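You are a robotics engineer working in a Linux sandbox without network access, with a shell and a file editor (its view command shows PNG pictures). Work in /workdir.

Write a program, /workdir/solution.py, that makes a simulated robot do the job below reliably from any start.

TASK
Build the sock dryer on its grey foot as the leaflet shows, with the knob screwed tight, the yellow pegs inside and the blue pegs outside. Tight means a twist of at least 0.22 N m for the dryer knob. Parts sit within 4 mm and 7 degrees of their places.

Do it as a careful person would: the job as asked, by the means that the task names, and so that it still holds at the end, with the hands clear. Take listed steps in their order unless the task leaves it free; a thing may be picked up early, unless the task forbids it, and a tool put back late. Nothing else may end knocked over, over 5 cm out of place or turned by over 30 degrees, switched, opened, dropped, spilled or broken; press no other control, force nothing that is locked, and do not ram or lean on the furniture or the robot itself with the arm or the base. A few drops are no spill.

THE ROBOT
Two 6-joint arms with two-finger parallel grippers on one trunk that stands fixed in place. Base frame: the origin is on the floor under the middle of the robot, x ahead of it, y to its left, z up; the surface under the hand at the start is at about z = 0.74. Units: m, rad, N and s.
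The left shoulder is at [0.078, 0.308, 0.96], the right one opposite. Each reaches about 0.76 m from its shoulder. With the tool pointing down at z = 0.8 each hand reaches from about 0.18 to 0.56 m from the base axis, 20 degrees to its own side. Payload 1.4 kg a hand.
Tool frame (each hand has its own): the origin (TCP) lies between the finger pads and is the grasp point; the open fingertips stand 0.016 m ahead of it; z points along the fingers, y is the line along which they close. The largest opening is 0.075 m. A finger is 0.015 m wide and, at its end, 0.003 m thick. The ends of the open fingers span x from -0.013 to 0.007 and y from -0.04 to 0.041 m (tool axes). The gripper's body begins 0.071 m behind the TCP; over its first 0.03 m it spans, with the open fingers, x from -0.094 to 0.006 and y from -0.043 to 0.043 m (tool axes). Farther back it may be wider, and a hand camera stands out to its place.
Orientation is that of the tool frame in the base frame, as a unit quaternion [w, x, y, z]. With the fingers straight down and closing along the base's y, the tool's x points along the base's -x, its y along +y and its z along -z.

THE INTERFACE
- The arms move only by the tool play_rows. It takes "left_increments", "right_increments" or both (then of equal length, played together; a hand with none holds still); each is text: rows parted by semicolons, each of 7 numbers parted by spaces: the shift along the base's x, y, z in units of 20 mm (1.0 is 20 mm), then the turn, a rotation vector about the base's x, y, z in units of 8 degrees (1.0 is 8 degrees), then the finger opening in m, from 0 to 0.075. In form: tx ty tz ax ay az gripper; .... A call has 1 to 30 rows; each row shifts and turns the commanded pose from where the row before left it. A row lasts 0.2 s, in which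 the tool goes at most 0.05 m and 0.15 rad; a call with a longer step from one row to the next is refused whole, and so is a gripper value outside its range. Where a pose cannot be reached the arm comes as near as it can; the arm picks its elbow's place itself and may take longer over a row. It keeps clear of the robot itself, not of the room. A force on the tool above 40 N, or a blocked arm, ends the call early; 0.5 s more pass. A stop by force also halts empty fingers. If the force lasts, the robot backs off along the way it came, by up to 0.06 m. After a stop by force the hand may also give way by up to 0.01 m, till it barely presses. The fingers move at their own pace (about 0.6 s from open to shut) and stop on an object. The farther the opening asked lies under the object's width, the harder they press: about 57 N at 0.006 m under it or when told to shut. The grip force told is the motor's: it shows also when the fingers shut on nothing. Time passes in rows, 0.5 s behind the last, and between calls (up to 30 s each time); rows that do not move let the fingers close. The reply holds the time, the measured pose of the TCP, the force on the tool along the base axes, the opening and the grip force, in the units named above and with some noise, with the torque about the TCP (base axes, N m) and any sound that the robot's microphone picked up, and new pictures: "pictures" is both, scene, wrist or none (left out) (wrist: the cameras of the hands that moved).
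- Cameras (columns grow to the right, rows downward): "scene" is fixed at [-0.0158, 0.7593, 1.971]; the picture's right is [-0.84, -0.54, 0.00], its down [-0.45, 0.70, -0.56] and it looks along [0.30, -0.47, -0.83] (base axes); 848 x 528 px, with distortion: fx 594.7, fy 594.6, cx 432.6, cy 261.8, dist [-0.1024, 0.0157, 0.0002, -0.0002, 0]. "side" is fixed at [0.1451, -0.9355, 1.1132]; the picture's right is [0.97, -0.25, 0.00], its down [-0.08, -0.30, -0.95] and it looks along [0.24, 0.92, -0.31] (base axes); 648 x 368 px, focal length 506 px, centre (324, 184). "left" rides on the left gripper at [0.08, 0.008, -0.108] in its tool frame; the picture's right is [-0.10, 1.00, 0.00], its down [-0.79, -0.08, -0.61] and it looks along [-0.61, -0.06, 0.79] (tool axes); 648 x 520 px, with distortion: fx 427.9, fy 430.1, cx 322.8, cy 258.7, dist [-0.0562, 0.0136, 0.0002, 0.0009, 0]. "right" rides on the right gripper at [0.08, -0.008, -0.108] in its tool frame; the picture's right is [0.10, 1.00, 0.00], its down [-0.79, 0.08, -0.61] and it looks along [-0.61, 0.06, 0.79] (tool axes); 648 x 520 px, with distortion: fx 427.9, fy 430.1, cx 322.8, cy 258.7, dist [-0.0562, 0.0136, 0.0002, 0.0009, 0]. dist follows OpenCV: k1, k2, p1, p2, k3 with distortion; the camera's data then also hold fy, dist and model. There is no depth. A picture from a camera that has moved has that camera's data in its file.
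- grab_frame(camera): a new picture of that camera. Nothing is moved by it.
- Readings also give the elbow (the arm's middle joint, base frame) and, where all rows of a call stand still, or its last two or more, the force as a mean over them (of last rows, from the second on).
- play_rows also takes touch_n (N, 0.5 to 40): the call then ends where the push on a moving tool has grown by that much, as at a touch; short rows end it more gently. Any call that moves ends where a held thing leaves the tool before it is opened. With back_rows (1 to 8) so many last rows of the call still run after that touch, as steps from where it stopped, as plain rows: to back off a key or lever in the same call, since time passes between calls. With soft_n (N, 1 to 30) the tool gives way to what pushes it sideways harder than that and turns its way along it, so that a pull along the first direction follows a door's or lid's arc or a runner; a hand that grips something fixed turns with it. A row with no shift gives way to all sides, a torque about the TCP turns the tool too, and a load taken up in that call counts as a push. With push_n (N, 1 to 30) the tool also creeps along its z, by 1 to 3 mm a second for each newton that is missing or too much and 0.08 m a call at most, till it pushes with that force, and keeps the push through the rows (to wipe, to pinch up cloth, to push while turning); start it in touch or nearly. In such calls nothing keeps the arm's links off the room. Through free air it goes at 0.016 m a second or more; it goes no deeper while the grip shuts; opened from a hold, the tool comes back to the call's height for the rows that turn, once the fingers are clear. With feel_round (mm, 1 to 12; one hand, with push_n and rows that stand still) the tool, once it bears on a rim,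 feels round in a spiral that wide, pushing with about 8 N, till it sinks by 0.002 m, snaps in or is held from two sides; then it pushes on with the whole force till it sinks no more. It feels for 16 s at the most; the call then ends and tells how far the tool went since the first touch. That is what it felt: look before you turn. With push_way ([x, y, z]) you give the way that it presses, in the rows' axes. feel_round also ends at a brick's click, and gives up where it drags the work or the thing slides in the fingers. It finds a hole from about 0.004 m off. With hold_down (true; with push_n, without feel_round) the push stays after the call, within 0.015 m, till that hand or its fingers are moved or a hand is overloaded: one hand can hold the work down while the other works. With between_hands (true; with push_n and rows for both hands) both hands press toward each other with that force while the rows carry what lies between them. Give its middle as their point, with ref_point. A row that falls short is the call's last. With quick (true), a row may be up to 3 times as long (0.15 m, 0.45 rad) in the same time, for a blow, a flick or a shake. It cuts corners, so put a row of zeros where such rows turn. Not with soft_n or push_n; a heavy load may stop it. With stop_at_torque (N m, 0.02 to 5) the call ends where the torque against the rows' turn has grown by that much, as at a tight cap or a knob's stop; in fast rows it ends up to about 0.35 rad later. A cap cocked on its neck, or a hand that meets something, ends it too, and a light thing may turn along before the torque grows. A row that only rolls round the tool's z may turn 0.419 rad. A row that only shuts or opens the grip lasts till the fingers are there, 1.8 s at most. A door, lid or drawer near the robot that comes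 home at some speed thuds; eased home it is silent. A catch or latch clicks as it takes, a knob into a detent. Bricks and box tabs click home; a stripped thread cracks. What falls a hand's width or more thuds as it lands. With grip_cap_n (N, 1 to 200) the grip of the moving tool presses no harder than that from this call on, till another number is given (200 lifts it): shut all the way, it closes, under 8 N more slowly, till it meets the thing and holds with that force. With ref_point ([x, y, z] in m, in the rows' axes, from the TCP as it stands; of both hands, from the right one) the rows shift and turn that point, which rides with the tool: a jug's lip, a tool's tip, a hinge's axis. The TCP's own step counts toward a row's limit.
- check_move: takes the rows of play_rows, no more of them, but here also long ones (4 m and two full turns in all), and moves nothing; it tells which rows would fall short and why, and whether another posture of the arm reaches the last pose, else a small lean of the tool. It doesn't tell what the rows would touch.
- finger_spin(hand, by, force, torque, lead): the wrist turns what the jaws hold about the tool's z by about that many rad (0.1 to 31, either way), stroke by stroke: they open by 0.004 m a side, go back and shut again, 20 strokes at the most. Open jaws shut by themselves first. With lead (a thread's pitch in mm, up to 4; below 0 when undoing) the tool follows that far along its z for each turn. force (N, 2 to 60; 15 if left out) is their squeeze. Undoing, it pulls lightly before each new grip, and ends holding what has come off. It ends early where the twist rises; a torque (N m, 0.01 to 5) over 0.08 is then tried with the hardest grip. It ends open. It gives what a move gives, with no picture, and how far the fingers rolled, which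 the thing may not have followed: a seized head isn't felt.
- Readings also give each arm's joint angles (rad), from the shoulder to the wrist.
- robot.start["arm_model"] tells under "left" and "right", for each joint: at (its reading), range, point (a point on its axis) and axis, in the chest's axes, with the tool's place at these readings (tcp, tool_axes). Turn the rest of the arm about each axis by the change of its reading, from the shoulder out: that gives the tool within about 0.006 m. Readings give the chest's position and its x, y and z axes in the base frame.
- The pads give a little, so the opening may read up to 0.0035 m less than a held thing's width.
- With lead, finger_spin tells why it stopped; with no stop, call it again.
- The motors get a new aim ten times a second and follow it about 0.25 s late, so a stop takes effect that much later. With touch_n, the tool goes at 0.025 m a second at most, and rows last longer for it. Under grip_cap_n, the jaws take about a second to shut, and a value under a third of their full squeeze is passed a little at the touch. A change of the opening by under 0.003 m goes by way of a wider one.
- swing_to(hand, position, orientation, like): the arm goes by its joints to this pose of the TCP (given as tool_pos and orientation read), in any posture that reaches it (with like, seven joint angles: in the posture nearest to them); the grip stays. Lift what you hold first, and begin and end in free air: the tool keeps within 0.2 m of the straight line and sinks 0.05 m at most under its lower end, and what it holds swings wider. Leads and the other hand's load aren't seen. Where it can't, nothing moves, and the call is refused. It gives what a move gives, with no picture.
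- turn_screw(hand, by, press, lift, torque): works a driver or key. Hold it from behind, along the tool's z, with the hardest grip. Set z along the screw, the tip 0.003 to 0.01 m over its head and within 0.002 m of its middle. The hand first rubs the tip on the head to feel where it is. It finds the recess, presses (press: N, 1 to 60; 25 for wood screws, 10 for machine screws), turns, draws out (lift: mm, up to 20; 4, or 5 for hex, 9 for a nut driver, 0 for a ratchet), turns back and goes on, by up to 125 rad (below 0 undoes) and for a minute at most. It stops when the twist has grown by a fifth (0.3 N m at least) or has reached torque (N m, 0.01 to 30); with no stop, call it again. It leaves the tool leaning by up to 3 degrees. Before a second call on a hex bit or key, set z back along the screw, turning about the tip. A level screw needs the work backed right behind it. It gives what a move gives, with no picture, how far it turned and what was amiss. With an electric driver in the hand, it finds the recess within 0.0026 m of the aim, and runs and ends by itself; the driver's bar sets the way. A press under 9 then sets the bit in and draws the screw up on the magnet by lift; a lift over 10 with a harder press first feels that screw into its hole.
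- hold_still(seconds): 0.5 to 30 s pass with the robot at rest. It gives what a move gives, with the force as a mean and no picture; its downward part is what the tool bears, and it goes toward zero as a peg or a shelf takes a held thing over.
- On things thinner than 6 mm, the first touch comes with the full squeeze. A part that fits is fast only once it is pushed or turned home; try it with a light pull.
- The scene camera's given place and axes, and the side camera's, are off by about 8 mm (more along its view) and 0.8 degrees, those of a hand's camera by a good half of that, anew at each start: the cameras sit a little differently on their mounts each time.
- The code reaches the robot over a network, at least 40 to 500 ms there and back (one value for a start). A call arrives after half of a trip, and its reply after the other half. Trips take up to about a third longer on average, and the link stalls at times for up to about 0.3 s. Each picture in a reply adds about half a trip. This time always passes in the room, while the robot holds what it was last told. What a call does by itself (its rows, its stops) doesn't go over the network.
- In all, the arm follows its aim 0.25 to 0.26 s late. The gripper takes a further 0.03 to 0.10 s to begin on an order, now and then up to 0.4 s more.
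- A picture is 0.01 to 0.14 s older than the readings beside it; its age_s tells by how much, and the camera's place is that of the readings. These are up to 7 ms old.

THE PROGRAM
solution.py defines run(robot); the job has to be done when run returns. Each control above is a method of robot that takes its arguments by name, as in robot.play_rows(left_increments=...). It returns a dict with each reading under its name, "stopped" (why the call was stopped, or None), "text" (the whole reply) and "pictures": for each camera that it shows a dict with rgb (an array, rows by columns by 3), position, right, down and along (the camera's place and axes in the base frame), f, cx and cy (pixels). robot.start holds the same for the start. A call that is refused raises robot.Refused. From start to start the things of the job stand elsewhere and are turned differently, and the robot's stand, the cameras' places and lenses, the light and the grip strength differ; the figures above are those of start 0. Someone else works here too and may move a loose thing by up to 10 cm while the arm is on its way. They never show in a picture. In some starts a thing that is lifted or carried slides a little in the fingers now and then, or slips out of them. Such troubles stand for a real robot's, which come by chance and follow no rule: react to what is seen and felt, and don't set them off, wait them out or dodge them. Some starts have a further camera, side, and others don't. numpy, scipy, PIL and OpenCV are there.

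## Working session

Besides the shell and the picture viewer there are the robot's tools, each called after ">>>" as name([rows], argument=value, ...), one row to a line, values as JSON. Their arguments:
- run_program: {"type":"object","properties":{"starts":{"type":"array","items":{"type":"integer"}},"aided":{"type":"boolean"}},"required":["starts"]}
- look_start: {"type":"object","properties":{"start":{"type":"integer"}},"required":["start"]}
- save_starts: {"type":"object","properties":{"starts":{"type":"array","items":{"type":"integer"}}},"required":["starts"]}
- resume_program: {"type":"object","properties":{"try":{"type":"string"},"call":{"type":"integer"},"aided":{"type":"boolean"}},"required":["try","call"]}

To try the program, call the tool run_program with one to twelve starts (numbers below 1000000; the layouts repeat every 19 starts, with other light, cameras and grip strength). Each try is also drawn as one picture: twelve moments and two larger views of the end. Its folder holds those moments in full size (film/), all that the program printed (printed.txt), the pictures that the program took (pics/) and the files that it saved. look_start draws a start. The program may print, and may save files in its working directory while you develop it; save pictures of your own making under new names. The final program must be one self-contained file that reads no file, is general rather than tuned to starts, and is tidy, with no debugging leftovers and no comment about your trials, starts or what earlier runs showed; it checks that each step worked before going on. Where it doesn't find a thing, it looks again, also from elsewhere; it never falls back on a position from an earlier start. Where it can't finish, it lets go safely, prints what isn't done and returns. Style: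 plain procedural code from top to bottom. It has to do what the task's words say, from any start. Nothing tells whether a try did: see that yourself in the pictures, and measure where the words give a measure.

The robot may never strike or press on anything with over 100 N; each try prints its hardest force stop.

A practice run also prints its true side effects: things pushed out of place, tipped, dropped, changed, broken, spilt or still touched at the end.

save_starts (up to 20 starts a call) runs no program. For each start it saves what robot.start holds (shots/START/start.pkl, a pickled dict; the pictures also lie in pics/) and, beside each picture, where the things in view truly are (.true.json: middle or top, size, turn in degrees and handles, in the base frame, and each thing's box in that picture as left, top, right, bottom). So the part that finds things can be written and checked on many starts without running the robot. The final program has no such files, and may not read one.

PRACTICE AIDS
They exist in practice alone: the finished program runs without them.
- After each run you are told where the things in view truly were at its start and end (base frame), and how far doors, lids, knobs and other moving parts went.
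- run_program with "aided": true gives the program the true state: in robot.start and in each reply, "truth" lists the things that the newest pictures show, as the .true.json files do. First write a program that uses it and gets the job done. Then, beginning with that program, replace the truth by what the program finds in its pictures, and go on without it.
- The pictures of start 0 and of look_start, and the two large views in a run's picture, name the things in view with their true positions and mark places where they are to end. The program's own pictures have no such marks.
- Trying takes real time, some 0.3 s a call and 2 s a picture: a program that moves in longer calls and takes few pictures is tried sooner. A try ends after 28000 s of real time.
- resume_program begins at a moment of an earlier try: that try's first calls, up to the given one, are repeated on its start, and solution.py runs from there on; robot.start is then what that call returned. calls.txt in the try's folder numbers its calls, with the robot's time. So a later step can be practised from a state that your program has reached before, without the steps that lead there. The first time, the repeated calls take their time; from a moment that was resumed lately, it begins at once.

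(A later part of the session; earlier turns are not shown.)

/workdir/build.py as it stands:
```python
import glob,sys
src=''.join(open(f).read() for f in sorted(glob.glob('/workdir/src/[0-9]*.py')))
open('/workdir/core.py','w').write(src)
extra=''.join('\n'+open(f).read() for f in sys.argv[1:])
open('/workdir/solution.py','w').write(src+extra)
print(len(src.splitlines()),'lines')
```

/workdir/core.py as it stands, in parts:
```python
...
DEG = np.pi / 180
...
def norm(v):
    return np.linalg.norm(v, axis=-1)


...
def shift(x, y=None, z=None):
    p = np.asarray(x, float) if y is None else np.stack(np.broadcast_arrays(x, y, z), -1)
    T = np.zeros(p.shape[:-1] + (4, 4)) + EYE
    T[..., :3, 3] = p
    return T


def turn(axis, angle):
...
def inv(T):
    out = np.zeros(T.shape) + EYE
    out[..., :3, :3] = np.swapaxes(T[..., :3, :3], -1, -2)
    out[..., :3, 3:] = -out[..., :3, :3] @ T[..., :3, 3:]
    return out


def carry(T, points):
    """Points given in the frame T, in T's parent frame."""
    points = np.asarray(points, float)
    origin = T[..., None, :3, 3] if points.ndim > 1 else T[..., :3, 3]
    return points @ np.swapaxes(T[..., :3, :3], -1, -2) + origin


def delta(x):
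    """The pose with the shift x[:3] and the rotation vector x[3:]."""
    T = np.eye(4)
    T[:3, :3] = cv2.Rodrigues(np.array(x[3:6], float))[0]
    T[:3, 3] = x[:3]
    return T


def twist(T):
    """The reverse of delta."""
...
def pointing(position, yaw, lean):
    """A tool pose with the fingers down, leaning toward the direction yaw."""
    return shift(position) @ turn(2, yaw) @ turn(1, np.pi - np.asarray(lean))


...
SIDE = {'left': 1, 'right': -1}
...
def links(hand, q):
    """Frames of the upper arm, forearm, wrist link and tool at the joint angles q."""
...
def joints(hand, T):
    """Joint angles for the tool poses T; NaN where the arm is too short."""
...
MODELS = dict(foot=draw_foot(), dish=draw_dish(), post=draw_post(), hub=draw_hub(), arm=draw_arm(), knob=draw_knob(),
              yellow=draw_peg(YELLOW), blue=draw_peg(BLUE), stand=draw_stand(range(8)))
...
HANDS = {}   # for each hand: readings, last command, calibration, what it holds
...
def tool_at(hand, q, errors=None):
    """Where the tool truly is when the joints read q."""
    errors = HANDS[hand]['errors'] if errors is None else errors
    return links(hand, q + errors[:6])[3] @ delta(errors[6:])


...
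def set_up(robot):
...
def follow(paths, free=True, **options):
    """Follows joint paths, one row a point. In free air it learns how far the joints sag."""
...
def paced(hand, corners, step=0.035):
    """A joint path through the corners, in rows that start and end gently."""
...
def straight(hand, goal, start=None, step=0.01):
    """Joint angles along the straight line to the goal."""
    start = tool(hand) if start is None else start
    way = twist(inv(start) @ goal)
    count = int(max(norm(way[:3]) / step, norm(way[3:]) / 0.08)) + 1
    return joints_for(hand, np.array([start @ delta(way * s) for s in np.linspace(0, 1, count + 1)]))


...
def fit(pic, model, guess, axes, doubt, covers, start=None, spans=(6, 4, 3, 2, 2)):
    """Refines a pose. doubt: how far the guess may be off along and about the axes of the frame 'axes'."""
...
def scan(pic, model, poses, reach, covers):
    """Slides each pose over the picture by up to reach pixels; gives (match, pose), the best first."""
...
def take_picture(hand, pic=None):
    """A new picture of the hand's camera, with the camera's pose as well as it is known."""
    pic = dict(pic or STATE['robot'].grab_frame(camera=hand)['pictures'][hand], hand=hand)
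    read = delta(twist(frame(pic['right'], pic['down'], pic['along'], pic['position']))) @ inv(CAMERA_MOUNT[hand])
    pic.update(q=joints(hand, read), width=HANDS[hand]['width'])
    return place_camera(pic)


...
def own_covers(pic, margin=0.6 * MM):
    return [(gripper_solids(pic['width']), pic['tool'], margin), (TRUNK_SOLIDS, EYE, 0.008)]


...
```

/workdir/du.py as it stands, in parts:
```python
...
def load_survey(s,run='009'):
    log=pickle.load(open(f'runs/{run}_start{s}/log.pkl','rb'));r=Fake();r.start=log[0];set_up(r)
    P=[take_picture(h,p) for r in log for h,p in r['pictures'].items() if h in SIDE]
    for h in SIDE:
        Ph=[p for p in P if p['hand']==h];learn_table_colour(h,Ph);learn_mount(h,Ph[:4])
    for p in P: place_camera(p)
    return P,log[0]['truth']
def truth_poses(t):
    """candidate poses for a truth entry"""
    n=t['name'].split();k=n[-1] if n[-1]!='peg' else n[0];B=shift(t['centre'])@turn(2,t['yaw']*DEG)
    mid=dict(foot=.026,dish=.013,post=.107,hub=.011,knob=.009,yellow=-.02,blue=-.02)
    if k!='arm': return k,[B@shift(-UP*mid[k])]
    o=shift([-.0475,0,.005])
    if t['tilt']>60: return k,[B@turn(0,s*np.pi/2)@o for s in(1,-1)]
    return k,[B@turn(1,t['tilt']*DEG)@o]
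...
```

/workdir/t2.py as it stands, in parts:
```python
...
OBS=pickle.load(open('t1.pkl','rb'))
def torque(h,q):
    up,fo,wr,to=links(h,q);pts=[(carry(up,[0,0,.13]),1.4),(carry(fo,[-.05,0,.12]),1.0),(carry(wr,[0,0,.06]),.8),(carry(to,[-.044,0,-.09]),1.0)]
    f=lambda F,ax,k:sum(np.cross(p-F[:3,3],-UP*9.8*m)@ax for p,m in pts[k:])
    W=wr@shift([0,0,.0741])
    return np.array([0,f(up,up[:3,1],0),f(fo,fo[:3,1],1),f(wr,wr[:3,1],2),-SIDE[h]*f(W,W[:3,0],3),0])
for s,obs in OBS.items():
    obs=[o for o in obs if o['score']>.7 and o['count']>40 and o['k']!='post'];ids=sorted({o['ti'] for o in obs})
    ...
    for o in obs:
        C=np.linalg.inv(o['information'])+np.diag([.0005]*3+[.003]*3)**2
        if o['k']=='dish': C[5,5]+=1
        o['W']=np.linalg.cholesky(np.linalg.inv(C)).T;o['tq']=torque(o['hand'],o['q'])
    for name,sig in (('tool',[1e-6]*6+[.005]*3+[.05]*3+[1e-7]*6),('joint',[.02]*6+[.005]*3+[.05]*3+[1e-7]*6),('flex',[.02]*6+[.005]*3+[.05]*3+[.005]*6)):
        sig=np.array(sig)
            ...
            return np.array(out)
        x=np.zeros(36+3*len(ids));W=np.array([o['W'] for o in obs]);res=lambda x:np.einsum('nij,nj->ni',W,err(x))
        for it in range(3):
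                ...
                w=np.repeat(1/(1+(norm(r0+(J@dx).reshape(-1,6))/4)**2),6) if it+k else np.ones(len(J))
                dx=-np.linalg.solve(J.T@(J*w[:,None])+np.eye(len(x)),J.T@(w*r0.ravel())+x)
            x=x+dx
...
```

```bash
cd /workdir; sed -e "s/dx=-np.linalg.solve(H_,/XX/" -e "s/np.eye(len(x)),J.T@(w\*r0.ravel())+x)/np.diag(pr),J.T@(w*r0.ravel())+pr*x)/" -e "s/        x=np.zeros(36+3\*len(ids));/        pr=np.r_[np.ones(36),np.tile([.0005,.0005,.008],len(ids))**-2.];x=np.zeros(36+3*len(ids));/" -e "s/('tool',\[1e-6\]\*6+\[.005\]\*3+\[.05\]\*3+\[1e-7\]\*6),//" -e "s/\[.02\]\*6/[.03]*6/g" t2.py > t3.py; cat >> t3.py <<'E'
        if name=='flex':
            print('    ',(r.x[:36].reshape(2,18)*sig*1000).round().astype(int).tolist())
            D=np.array([twist(inv(links(o['hand'],o['q'])[3])@tool_at(o['hand'],o['q']+(e:=(r.x[:18] if o['hand']=='left' else r.x[18:36])*sig)[12:]*o['tq'],e[:12])) for o in obs])*1000
            for h in SIDE: k=[o['hand']==h for o in obs];print('       tcp err',D[k].mean(0).round(),D[k].std(0).round())
E
python t3.py
```

```text
19 joint 36 cost 25 med [0.94 1.29 1.35 5.8  5.52 6.68] truth [0.6  0.68]
     [[6, 21, 13, -7, 8, 11, 0, -1, -10, -2, -2, -28], [-2, 2, 12, -22, -25, -11, 2, -1, -7, 1, -3, -26]]
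19 flex 36 cost 22 med [1.   1.1  1.47 5.62 5.13 6.53] truth [0.5  0.67]
     [[6, -3, -22, 2, 8, 11, -2, -1, -4, -3, 1, -27, 0, 1, 6, 4, -4, 0], [-1, -12, 0, -16, -24, -10, 1, -1, -4, 1, -1, -26, 0, 1, 2, 3, 2, 0]]
       tcp err [  2.  -2.  -1.  -8.  19. -32.] [2. 2. 1. 8. 8. 1.]
       tcp err [  0.   2.  -3. -19.  -8. -35.] [ 2.  1.  1. 11. 11.  0.]
23 joint 27 cost 21 med [ 0.66  0.76  1.03  7.44 14.99  8.37] truth [0.38 0.27]
     [[2, -5, 24, -41, -26, -7, 1, 1, -8, -2, -2, 14], [23, -47, 62, -80, 23, -3, 1, 1, -5, -1, -4, -11]]
23 flex 27 cost 19 med [0.71 0.67 1.3  7.72 5.71 8.02] truth [0.49 0.19]
     [[2, -35, 14, -38, -25, -5, 0, 0, -6, -3, 1, 13, 0, 2, 3, -2, 3, 0], [24, -19, 10, -60, 23, -3, 2, 1, -2, -1, -4, -10, 0, -2, 4, 3, 0, 0]]
       tcp err [ -0.  -3.  -3.  21. -20.  21.] [ 2.  2.  1. 17. 13.  1.]
       tcp err [ -1.   2.  -0.   8. -46. -35.] [ 2.  4.  2. 32. 32.  1.]
24 joint 26 cost 24 med [1.08 2.6  1.38 7.7  4.61 4.58] truth [0.43 0.56]
     [[5, 20, 17, -12, 26, 10, 0, -1, -9, -4, -7, -22], [-18, 24, -11, 11, -11, 11, 2, 2, -5, 5, -1, 21]]
24 flex 26 cost 24 med [0.79 2.78 1.03 8.26 5.15 4.6 ] truth [0.4  0.58]
     [[7, 6, -5, -3, 25, 11, -1, -2, -6, -6, -7, -23, 0, 1, 3, 2, -2, 0], [-18, 8, -1, 7, -11, 10, 1, 2, -4, 6, 0, 19, 0, 1, 0, 1, 1, 0]]
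       tcp err [  1.  -0.  -0. -26.   7. -26.] [ 2.  2.  1. 14. 16.  0.]
       tcp err [ 1.  1. -2.  1. 14. 48.] [ 1.  2.  1. 11. 11.  0.]
26 joint 21 cost 28 med [ 1.04  1.64  1.6  11.43  8.12  3.65] truth [0.44 0.41]
     [[19, 32, 1, 14, 14, 4, -1, 5, -9, 6, -16, -33], [52, 45, -27, 36, 88, 9, 1, -8, -6, -28, -17, 61]]
26 flex 21 cost 24 med [ 1.25  1.77  1.29 13.96  8.95  4.8 ] truth [0.42 0.43]
     [[18, 3, -18, 20, 13, 5, -4, 4, -5, 3, -11, -32, 0, 2, 4, 2, -1, 0], [53, 5, -32, 40, 90, 11, -2, -7, -2, -28, -13, 60, 0, 3, 2, 3, 0, 0]]
       tcp err [  2.   2.  -1. -12.  21. -19.] [ 2.  3.  1. 17. 14.  1.]
       tcp err [ 2. -5. -2. 45. 35. 17.] [ 1.  2.  3. 35. 19.  2.]
28 joint 23 cost 33 med [0.79 1.6  1.79 7.58 8.08 3.55] truth [0.54 0.46]
     [[1, 11, 22, 13, -10, 2, -4, 5, -7, 3, -11, -29], [6, 0, 23, -27, 3, -11, 0, 1, -7, 19, 1, -36]]
28 flex 23 cost 35 med [ 0.98  1.52  1.63  8.21 10.16  3.5 ] truth [0.49 0.46]
     [[10, -1, -13, 24, -2, 4, -5, 6, -4, 9, -13, -36, 0, 1, 5, 1, 1, 0], [6, 0, -5, -12, 3, -11, -1, 1, -3, 19, 2, -36, 0, 0, 3, 5, 0, 0]]
       tcp err [  2.   4.   1.   4.  19. -30.] [ 4.  5.  1. 28. 17.  1.]
       tcp err [ -1.   1.  -1.  22.  -0. -52.] [1. 1. 0. 3. 3. 0.]
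30 joint 23 cost 24 med [ 0.9   0.73  1.62  4.48 10.43  4.96] truth [0.51 0.35]
     [[9, -13, 19, -56, -14, 2, 9, -2, -4, -7, -24, 5], [-11, -14, -14, -1, -24, 5, 2, -1, 4, 0, 0, 18]]
30 flex 23 cost 23 med [ 0.8   0.83  1.09  4.45 16.76  5.88] truth [0.48 0.42]
     [[16, -51, 23, -59, -1, 5, 8, -3, -4, 4, -23, 1, 0, 4, 1, 0, 0, 0], [-12, -47, -1, -7, -24, 5, 0, -1, 5, -1, 4, 19, 0, 2, 1, 1, 1, 0]]
       tcp err [  4.  -7.  -1.   2. -58.  12.] [ 3.  6.  1. 38. 16.  1.]
       tcp err [ -1.   0.  -2. -20. -19.  34.] [ 1.  1.  1. 26. 22.  1.]
33 joint 26 cost 24 med [1.27 1.18 1.74 4.96 8.93 5.89] truth [0.46 0.57]
     [[30, -25, 33, -51, 26, 9, 4, 1, -6, 2, -10, -30], [-3, -3, 19, -24, -23, -6, 1, -1, -6, -8, -5, -10]]
33 flex 26 cost 23 med [1.19 1.22 1.69 4.58 7.71 6.16] truth [0.44 0.58]
     [[30, -34, 11, -42, 26, 10, 3, 1, -3, 1, -9, -31, 0, 0, 3, 1, 1, 0], [-5, -18, 15, -17, -24, -6, 0, -1, -3, -5, -5, -12, 0, 1, 0, 4, -1, 0]]
       tcp err [  2.  -2.  -3.  -9. -43. -11.] [ 2.  3.  2. 30. 24.  1.]
       tcp err [  1.   1.  -2. -25.  -9. -13.] [ 2.  1.  1.  9. 15.  0.]
36 joint 20 cost 38 med [0.9  1.39 1.48 5.16 9.03 5.39] truth [0.35 0.4 ]
     [[13, 33, 21, 35, 11, -9, -9, 9, -9, 2, -11, -14], [11, -13, 27, -47, 14, -5, 3, -1, -6, -11, -5, -7]]
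36 flex 20 cost 27 med [0.86 1.39 1.13 3.8  8.46 5.44] truth [0.33 0.44]
     [[21, 13, 7, 42, 18, -8, -10, 10, -6, 12, -11, -22, 0, 2, 2, 3, 1, 0], [11, -47, 41, -57, 13, -5, 1, -1, -6, -9, 0, -9, 0, 2, 1, -4, 4, 0]]
       tcp err [-1.  8.  2. -4. 50.  7.] [ 5.  8.  2. 53. 32.  2.]
       tcp err [ -0.  -0.  -2. -11. -29. -24.] [ 1.  1.  1. 32. 14.  1.]
```

```bash
cd /workdir; cat > t4.py <<'E'
from du import *
exec(open('t2.py').read().split('for s,obs')[0].split('OBS=')[1].split('\n',1)[1]);OBS=pickle.load(open('t1.pkl','rb'))
def jac(h,q):
    T=links(h,q)[3];J=[]
    for e in np.eye(6)*1e-6:
        U=links(h,q+e)[3];J.append(np.r_[U[:3,3]-T[:3,3],twist(U@inv(T))[3:]]/1e-6)
    return T,np.array(J).T
Z=np.zeros((3,3));I=np.eye(3)
def basis(o,spec):
    T,J=jac(o['hand'],o['q']);R=T[:3,:3];Jr=J*np.repeat([0,1],3)[:,None];Jp=J-Jr;q=o['q']-[0,0,1.7,1.1,1.57,0]
    B=dict(joint=J,jrot=Jr,jpos=Jp,trot=np.r_[Z,R],brot=np.r_[Z,I],tpos=np.r_[R,Z],bpos=np.r_[I,Z],flex=J*o['tq'],gain=J*q,rgain=Jr*q,rflex=Jr*o['tq'],sin=np.c_[J*np.sin(2*q),J*np.cos(2*q)])
    return np.hstack([B[k]*v for k,v in spec.items()])
SPECS=dict(joint=dict(joint=.03,trot=.03,tpos=.005),dec=dict(jrot=.03,joint=.005,trot=.02,tpos=.002),base=dict(brot=.03,trot=.03,tpos=.003,bpos=.003),
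 gain=dict(joint=.02,gain=.02,trot=.01,tpos=.003),dec2=dict(jrot=.03,joint=.005,trot=.02,tpos=.002,rgain=.02,bpos=.002),all=dict(jrot=.02,joint=.015,trot=.02,tpos=.002,gain=.01,bpos=.002,flex=.003,brot=.01))
tot={}
for s,obs in OBS.items():
    obs=[o for o in obs if o['score']>.7 and o['count']>40 and o['k']!='post'];ids=sorted({o['ti'] for o in obs})
    T0={i:max((o for o in obs if o['ti']==i),key=lambda o:o['score'])['T0'] for i in ids};obs=[o for o in obs if np.allclose(o['T0'],T0[o['ti']])]
    for o in obs:
        C=np.linalg.inv(o['information'])+np.diag([.0005]*3+[.003]*3)**2
        if o['k']=='dish': C[5,5]+=1
        o['W']=np.linalg.cholesky(np.linalg.inv(C)).T;o['tq']=torque(o['hand'],o['q']);o['read']=links(o['hand'],o['q'])[3]
    line=''
    for name,spec in SPECS.items():
        for o in obs: o['B']=basis(o,spec)
        n=obs[0]['B'].shape[1]
        def err(x):
            out=[]
            for o in obs:
                e=o['B']@(x[:n] if o['hand']=='left' else x[n:2*n]);v=x[2*n+3*ids.index(o['ti']):][:3];A=shift(o['read'][:3,3])
                T=A@delta(e)@inv(A)@o['read']@o['mount']@o['Z'];B=T0[o['ti']];P=shift([v[0],v[1],0])@shift(B[:3,3])@turn(2,v[2])@shift(-B[:3,3])@B
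                A=shift(carry(P,MODELS[o['k']]['middle']));out.append(twist(inv(A)@T@inv(P)@A))
            return np.array(out)
        pr=np.r_[np.ones(2*n),np.tile([.0005,.0005,.008],len(ids))**-2.];x=np.zeros(len(pr));W=np.array([o['W'] for o in obs]);res=lambda x:np.einsum('nij,nj->ni',W,err(x))
        for it in range(2):
            r0=res(x);J=np.array([(res(x+e)-r0).ravel()/1e-5 for e in np.eye(len(x))*1e-5]).T;dx=0*x
            for k in range(6):
                w=np.repeat(1/(1+(norm(r0+(J@dx).reshape(-1,6))/4)**2),6) if it+k else np.ones(len(J))
                H=J.T@(J*w[:,None])+np.diag(pr);dx=-np.linalg.solve(H,J.T@(w*r0.ravel())+pr*x)
            x=x+dx
        ev=(16*np.log(1+(norm(res(x))/4)**2)).sum()+pr@x**2+np.linalg.slogdet(H)[1]-np.log(pr).sum()
        line+=' %s %.0f/%.1f'%(name,ev,np.median(norm(res(x))));tot.setdefault(name,[]).append((ev,*np.median(np.abs(err(x)),0)*1000))
    print(s,line)
for k,v in tot.items(): print(k,np.mean(v,0))
E
python t4.py
```

```text
19  joint 478/2.5 dec 480/2.3 base 753/3.9 gain 395/2.0 dec2 380/1.7 all 330/1.4
23  joint 372/2.1 dec 363/2.4 base 705/2.8 gain 344/1.9 dec2 350/1.8 all 305/1.5
24  joint 583/2.4 dec 578/2.4 base 758/3.1 gain 427/1.8 dec2 443/1.6 all 407/1.1
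26  joint 441/2.8 dec 478/4.1 base 588/3.1 gain 275/2.0 dec2 308/2.2 all 277/1.5
28  joint 461/3.4 dec 411/2.6 base 579/2.1 gain 337/2.1 dec2 314/1.4 all 273/0.9
30  joint 367/2.4 dec 314/2.3 base 625/4.1 gain 305/1.9 dec2 276/1.8 all 264/1.7
33  joint 455/2.4 dec 435/2.5 base 696/3.2 gain 353/2.4 dec2 337/1.9 all 302/1.4
36  joint 559/3.8 dec 547/3.3 base 852/7.8 gain 407/1.8 dec2 467/2.0 all 382/1.3
joint [464.63   0.96   1.38   1.46   6.85   8.81   5.29]
dec [450.86   1.05   1.36   1.41   7.43   7.89   5.47]
base [694.47   1.26   1.58   1.6   11.33  10.2    5.49]
gain [355.48   0.84   0.66   1.15   6.92   7.75   5.79]
dec2 [359.35   0.74   0.75   1.16   7.07   7.45   5.88]
all [317.38   0.7    0.52   0.89   5.74   5.95   5.  ]
```

```bash
cd /workdir; python - <<'E'
s=open('t4.py').read()
s=s.replace("sin=np.c_","hyst=J*np.tanh(o['dq']/.02),gsign=J*np.tanh(o['tq']/.15),sin1=np.c_[J*np.sin(q),J*np.cos(q)],sin=np.c_")
a=s.index('SPECS=');b=s.index('tot={}')
s=s[:a]+'''b=dict(jrot=.02,joint=.015,trot=.02,tpos=.002,bpos=.002,flex=.003)
SPECS=dict(b=b,hyst=dict(b,hyst=.005),gsign=dict(b,gsign=.01),gain=dict(b,gain=.015),sin=dict(b,sin=.007),sin1=dict(b,sin1=.015),brot=dict(b,brot=.01),gh=dict(b,gain=.015,hyst=.003),gb=dict(b,gain=.015,brot=.01))
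'''+s[b:]
s=s.replace("    for o in obs:\n        C=","    log=pickle.load(open(f'runs/009_start{s}/log.pkl','rb'));Q=[(h,np.delete(log[0][h+'_joint angles'],2) if i==0 else r['q'][h]) for i,r in enumerate(log) for h in r['pictures'] if h in SIDE]\n    for o in obs:\n        pv=[q for h,q in Q[:o['pi']] if h==o['hand']];o['dq']=o['q']-pv[-1] if pv else np.zeros(6)\n        C=")
s=s.replace("        line+=","        if name in('hyst','gain'): tot.setdefault(name+'x',[]).extend([x[n-6:n],x[2*n-6:2*n]]);tot.setdefault(name+'f',[]).extend([x[n-12:n-6],x[2*n-12:2*n-6]])\n        line+=").replace("print(k,np.mean(v,0))","print(k,np.mean(v,0),np.std(v,0) if k[-1] in 'xf' else '')").replace("    print(s,line)\n","")
open('t5.py','w').write(s)
E
python t5.py
```

```text
b [342.85   0.69   0.63   1.16   6.39   6.46   4.93] 
hystx [-0.73  0.24 -0.08 -0.47  0.18 -0.35] [0.39 0.51 0.53 0.57 0.57 0.57]
hystf [ 0.    0.16  0.29  0.58 -0.    0.  ] [0.   0.19 0.59 0.42 0.06 0.  ]
hyst [324.04   0.54   0.5    1.05   5.51   6.13   4.76] 
gsign [341.69   0.64   0.55   1.16   6.05   6.48   5.  ] 
gainx [-0.38  0.1  -0.21 -0.59 -0.72 -0.04] [0.95 0.36 0.35 0.23 0.57 0.37]
gainf [0.   0.07 0.21 0.47 0.1  0.  ] [0.   0.21 0.45 0.29 0.08 0.  ]
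gain [330.9    0.71   0.58   1.04   5.65   6.37   5.3 ] 
sin [331.18   0.67   0.54   1.1    5.99   6.19   5.34] 
sin1 [332.52   0.71   0.54   1.03   5.74   6.09   4.91] 
brot [321.17   0.66   0.56   0.94   6.33   6.33   4.85] 
gh [311.63   0.49   0.43   1.06   5.31   5.93   4.7 ] 
gb [318.98   0.66   0.54   0.87   5.6    5.94   4.98] 
```

```bash
cd /workdir
cat > x_play.py <<'E'
import pickle,time
def run(robot):
    set_up(robot);log=[dict(robot.start)]
    tr={t['name']:np.array(t['centre']) for t in robot.start['truth']};pegs=np.mean([t['centre'] for t in robot.start['truth'] if 'peg' in t['name']],0)
    G=dict(right=pointing([pegs[0]-.03,pegs[1],.90],0,20*DEG),left=pointing(tr['dryer hub']+[-.02,0,.08],10*DEG,15*DEG))
    follow({h:paced(h,np.r_[straight(h,shift([-.1,0,.08])@G[h]),straight(h,G[h],shift([-.1,0,.08])@G[h])]) for h in SIDE})
    q={h:HANDS[h]['q'].copy() for h in SIDE}
    for i in range(36):
        s=1 if (i//9)%2==0 else -1
        for h in SIDE: q[h]=q[h]+s*np.array([3,2,2,4,5,6])*1e-3
        follow({h:[q[h],q[h]] for h in SIDE})
        for h in SIDE: log.append(robot.grab_frame(camera=h))
    pickle.dump(log,open('log.pkl','wb'))
E
python build.py x_play.py
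```

```text
704 lines
```

>>> run_program(starts=[33,36], aided=true)

```text
start 33: the program ran to its end; ended at 49 s after 109 calls; force stops 0; side effects: none; picture: runs/010_start33/film.png
truly, at the start (base frame, m): dryer foot middle [0.336, 0.098, 0.766], turned -158.0 degrees; drip dish middle [0.267, 0.354, 0.753], turned -89.0 degrees; square post middle [0.462, 0.257, 0.855], turned -102.0 degrees; dryer hub middle [0.442, 0.423, 0.751], turned 31.0 degrees; dryer arm middle [0.249, -0.079, 0.749], turned 6.0 degrees; yellow sock peg middle [0.391, -0.178, 0.788], turned -90.0 degrees; blue sock peg middle [0.439, -0.178, 0.788], turned -90.0 degrees; dryer arm middle [0.203, -0.266, 0.759], turned -95.0 degrees; yellow sock peg middle [0.391, -0.224, 0.788], turned -90.0 degrees; blue sock peg middle [0.439, -0.224, 0.788], turned -90.0 degrees; dryer arm middle [0.486, -0.071, 0.749], turned 5.0 degrees; yellow sock peg middle [0.439, -0.27, 0.788], turned -90.0 degrees; blue sock peg middle [0.391, -0.27, 0.788], turned -90.0 degrees; dryer arm middle [0.603, -0.347, 0.749], turned 135.0 degrees; yellow sock peg middle [0.439, -0.316, 0.788], turned -90.0 degrees; blue sock peg middle [0.391, -0.316, 0.788], turned -90.0 degrees
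truly, at the end (base frame, m): dryer foot middle [0.336, 0.098, 0.766], turned -158.0 degrees; drip dish middle [0.267, 0.354, 0.753], turned -89.0 degrees; square post middle [0.462, 0.257, 0.855], turned -102.0 degrees; dryer hub middle [0.442, 0.423, 0.751], turned 31.0 degrees; dryer arm middle [0.249, -0.079, 0.749], turned 6.0 degrees; yellow sock peg middle [0.391, -0.178, 0.788], turned -90.0 degrees; blue sock peg middle [0.439, -0.178, 0.788], turned -90.0 degrees; dryer arm middle [0.203, -0.266, 0.759], turned -95.0 degrees; yellow sock peg middle [0.391, -0.224, 0.788], turned -90.0 degrees; blue sock peg middle [0.439, -0.224, 0.788], turned -90.0 degrees; dryer arm middle [0.486, -0.071, 0.749], turned 5.0 degrees; yellow sock peg middle [0.439, -0.27, 0.788], turned -90.0 degrees; blue sock peg middle [0.391, -0.27, 0.788], turned -90.0 degrees; dryer arm middle [0.603, -0.347, 0.749], turned 135.0 degrees; yellow sock peg middle [0.439, -0.316, 0.788], turned -90.0 degrees; blue sock peg middle [0.391, -0.316, 0.788], turned -90.0 degrees

start 36: the program ran to its end; ended at 115 s after 109 calls; force stops 0; side effects: none; picture: runs/010_start36/film.png
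truly, at the start (base frame, m): dryer foot middle [0.411, 0.066, 0.766], turned -157.0 degrees; drip dish middle [0.275, 0.326, 0.753], turned -81.0 degrees; square post middle [0.481, 0.246, 0.855], turned -93.0 degrees; dryer hub middle [0.464, 0.382, 0.751], turned -91.0 degrees; dryer arm middle [0.237, -0.404, 0.749], turned -1.0 degrees; yellow sock peg middle [0.402, -0.166, 0.788], turned -93.0 degrees; blue sock peg middle [0.45, -0.168, 0.788], turned -93.0 degrees; dryer arm middle [0.201, -0.145, 0.749], turned -1.0 degrees; yellow sock peg middle [0.399, -0.212, 0.788], turned -93.0 degrees; blue sock peg middle [0.447, -0.214, 0.788], turned -93.0 degrees; dryer arm middle [0.427, -0.504, 0.749], turned 58.0 degrees; yellow sock peg middle [0.445, -0.26, 0.788], turned -93.0 degrees; blue sock peg middle [0.397, -0.257, 0.788], turned -93.0 degrees; dryer arm middle [0.325, -0.296, 0.759], turned -90.0 degrees; yellow sock peg middle [0.442, -0.306, 0.788], turned -93.0 degrees; blue sock peg middle [0.394, -0.303, 0.788], turned -93.0 degrees
truly, at the end (base frame, m): dryer foot middle [0.411, 0.066, 0.766], turned -157.0 degrees; drip dish middle [0.275, 0.326, 0.753], turned -81.0 degrees; square post middle [0.481, 0.246, 0.855], turned -93.0 degrees; dryer hub middle [0.464, 0.382, 0.751], turned -91.0 degrees; dryer arm middle [0.237, -0.404, 0.749], turned -1.0 degrees; yellow sock peg middle [0.402, -0.166, 0.788], turned -93.0 degrees; blue sock peg middle [0.45, -0.168, 0.788], turned -93.0 degrees; dryer arm middle [0.201, -0.145, 0.749], turned -1.0 degrees; yellow sock peg middle [0.399, -0.212, 0.788], turned -93.0 degrees; blue sock peg middle [0.447, -0.214, 0.788], turned -93.0 degrees; dryer arm middle [0.427, -0.504, 0.749],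 turned 58.0 degrees; yellow sock peg middle [0.445, -0.26, 0.788], turned -93.0 degrees; blue sock peg middle [0.397, -0.257, 0.788], turned -93.0 degrees; dryer arm middle [0.325, -0.296, 0.759], turned -90.0 degrees; yellow sock peg middle [0.442, -0.306, 0.788], turned -93.0 degrees; blue sock peg middle [0.394, -0.303, 0.788], turned -93.0 degrees
```

```bash
cd /workdir; cat > t6.py <<'E'
from du import *
im=np.full((1000,1500,3),255,np.uint8)
for si,s in enumerate((33,36)):
    load_survey(s);keep={h:dict(HANDS[h]) for h in SIDE}
    log=pickle.load(open(f'runs/010_start{s}/log.pkl','rb'));truth=log[0]['truth']
    pegs=np.array([t['centre'] for t in truth if 'peg' in t['name']]);y=[t['yaw'] for t in truth if 'peg' in t['name']][0]
    for hi,(h,k,T0) in enumerate((('right','stand',shift([*pegs.mean(0)[:2],.808])@turn(2,y*DEG)),('left','hub',truth_poses([t for t in truth if 'hub' in t['name']][0])[1][0]))):
        P=[take_picture(h,r['pictures'][h]) for r in log[1:] if h in r['pictures']];m=MODELS[k];Q=[];Qt=[];Tw=None
        for p in P:
            cov=own_covers(p);c=scan(p,m,[T0 if Tw is None else Tw],45,cov)
            f=fit(p,m,T0,shift(carry(T0,m['middle'])),[.03,.03,.02,.06,.06,.08],cov,c[0][1],spans=(8,6,4,3,2,2,2))
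            if Tw is None: Tw=f['T']
            Q.append(p['q']);Qt.append(joints(h,Tw@inv(f['T'])@p['tool']))
        Q=np.array(Q);D=np.array(Qt)-Q;row=si*2+hi
        for j in range(6):
            x=(Q[:,j]-Q[:,j].min())/np.ptp(Q[:,j]);pts=np.c_[j*250+20+x*210,row*250+125-(D[:,j]-D[:,j].mean())*9000].astype(np.int32)
            for i in range(len(pts)-1): cv2.line(im,tuple(pts[i]),tuple(pts[i+1]),(0,0,255) if ((i+1)//9)%2==0 else (255,0,0),1,cv2.LINE_AA)
            cv2.putText(im,'%s J%d range %.0f'%(h,j+1,np.ptp(Q[:,j])*1000),(j*250+5,row*250+14),0,.45,(0,0,0));cv2.line(im,(j*250+5,row*250+80),(j*250+5,row*250+170),(0,0,0))
cv2.imwrite('v/a.png',im)
E
python t6.py
```

```text
(no output)
```

View /workdir/v/a.png

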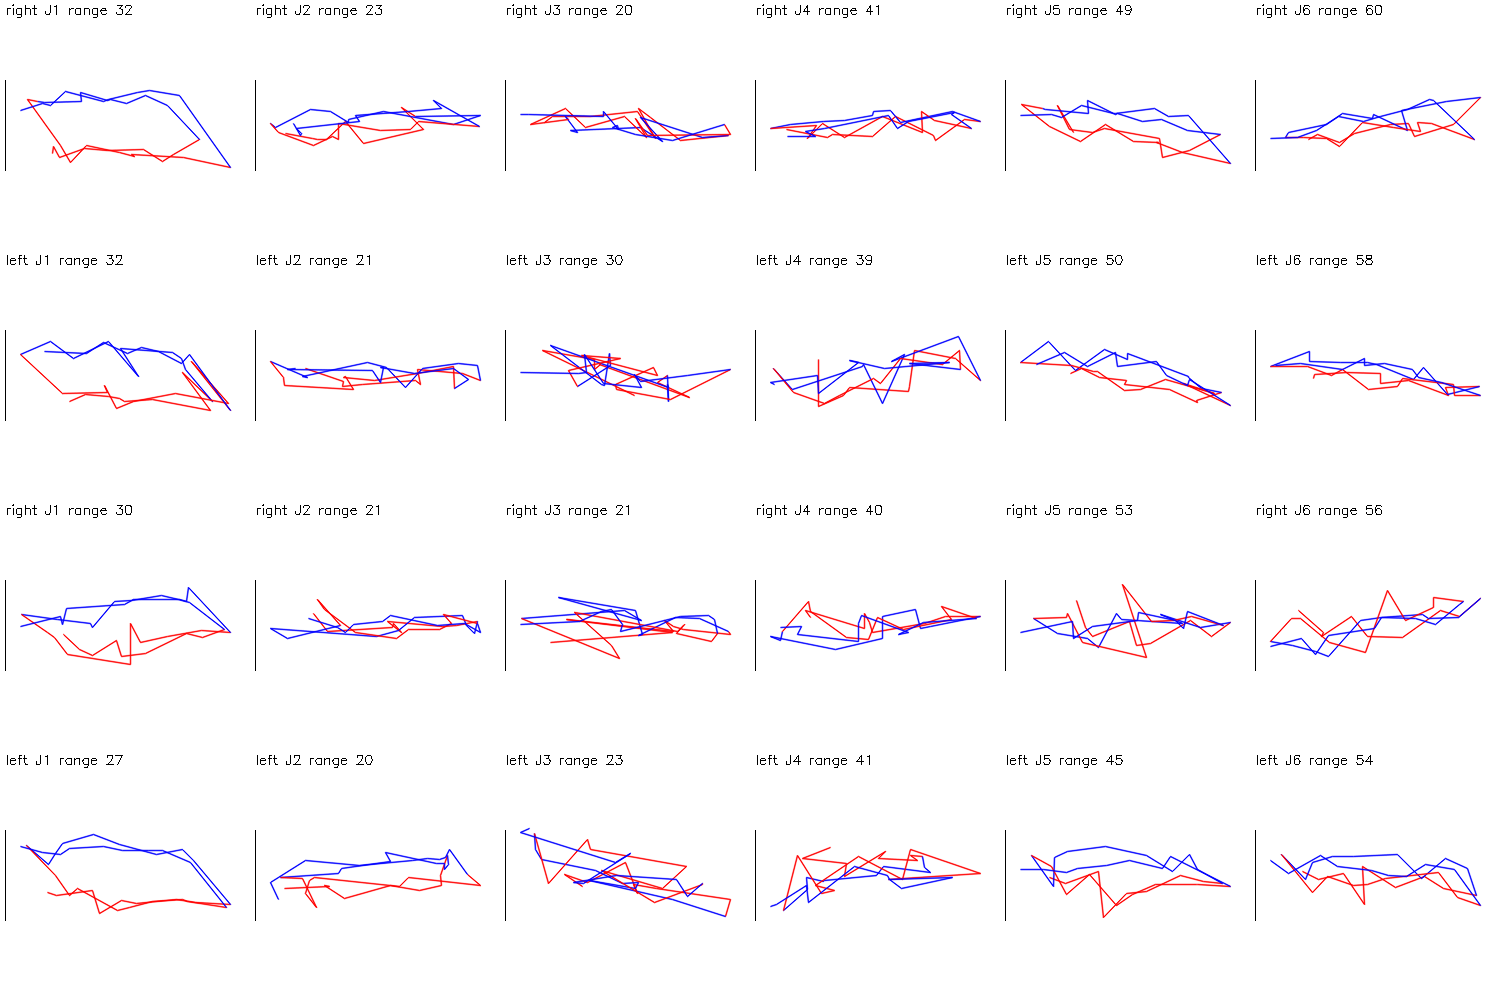

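```bash
cd /workdir; ls; wc -l src/*; cat build.py
```

```text
__pycache__
build.py
cal1.pkl
cal1.py
cal1.txt
cal2.py
cal3.pkl
cal3.py
cal4.pkl
cal4.py
col1.py
core.py
cover.py
dev.py
du.py
eng.py
fr1.py
fr2.py
geo.py
kin.py
models.py
pics
runs
sheet.py
shots
solution.py
src
start0
t1.pkl
t1.py
t2.py
t3.py
t4.py
t5.py
t6.py
tools_list.py
util.py
v
x_play.py
x_survey.py
  155 src/10_geom.py
  157 src/15_models.py
  160 src/20_move.py
  232 src/30_vision.py
  704 total
import glob,sys
src=''.join(open(f).read() for f in sorted(glob.glob('/workdir/src/[0-9]*.py')))
open('/workdir/core.py','w').write(src)
extra=''.join('\n'+open(f).read() for f in sys.argv[1:])
open('/workdir/solution.py','w').write(src+extra)
print(len(src.splitlines()),'lines')
```

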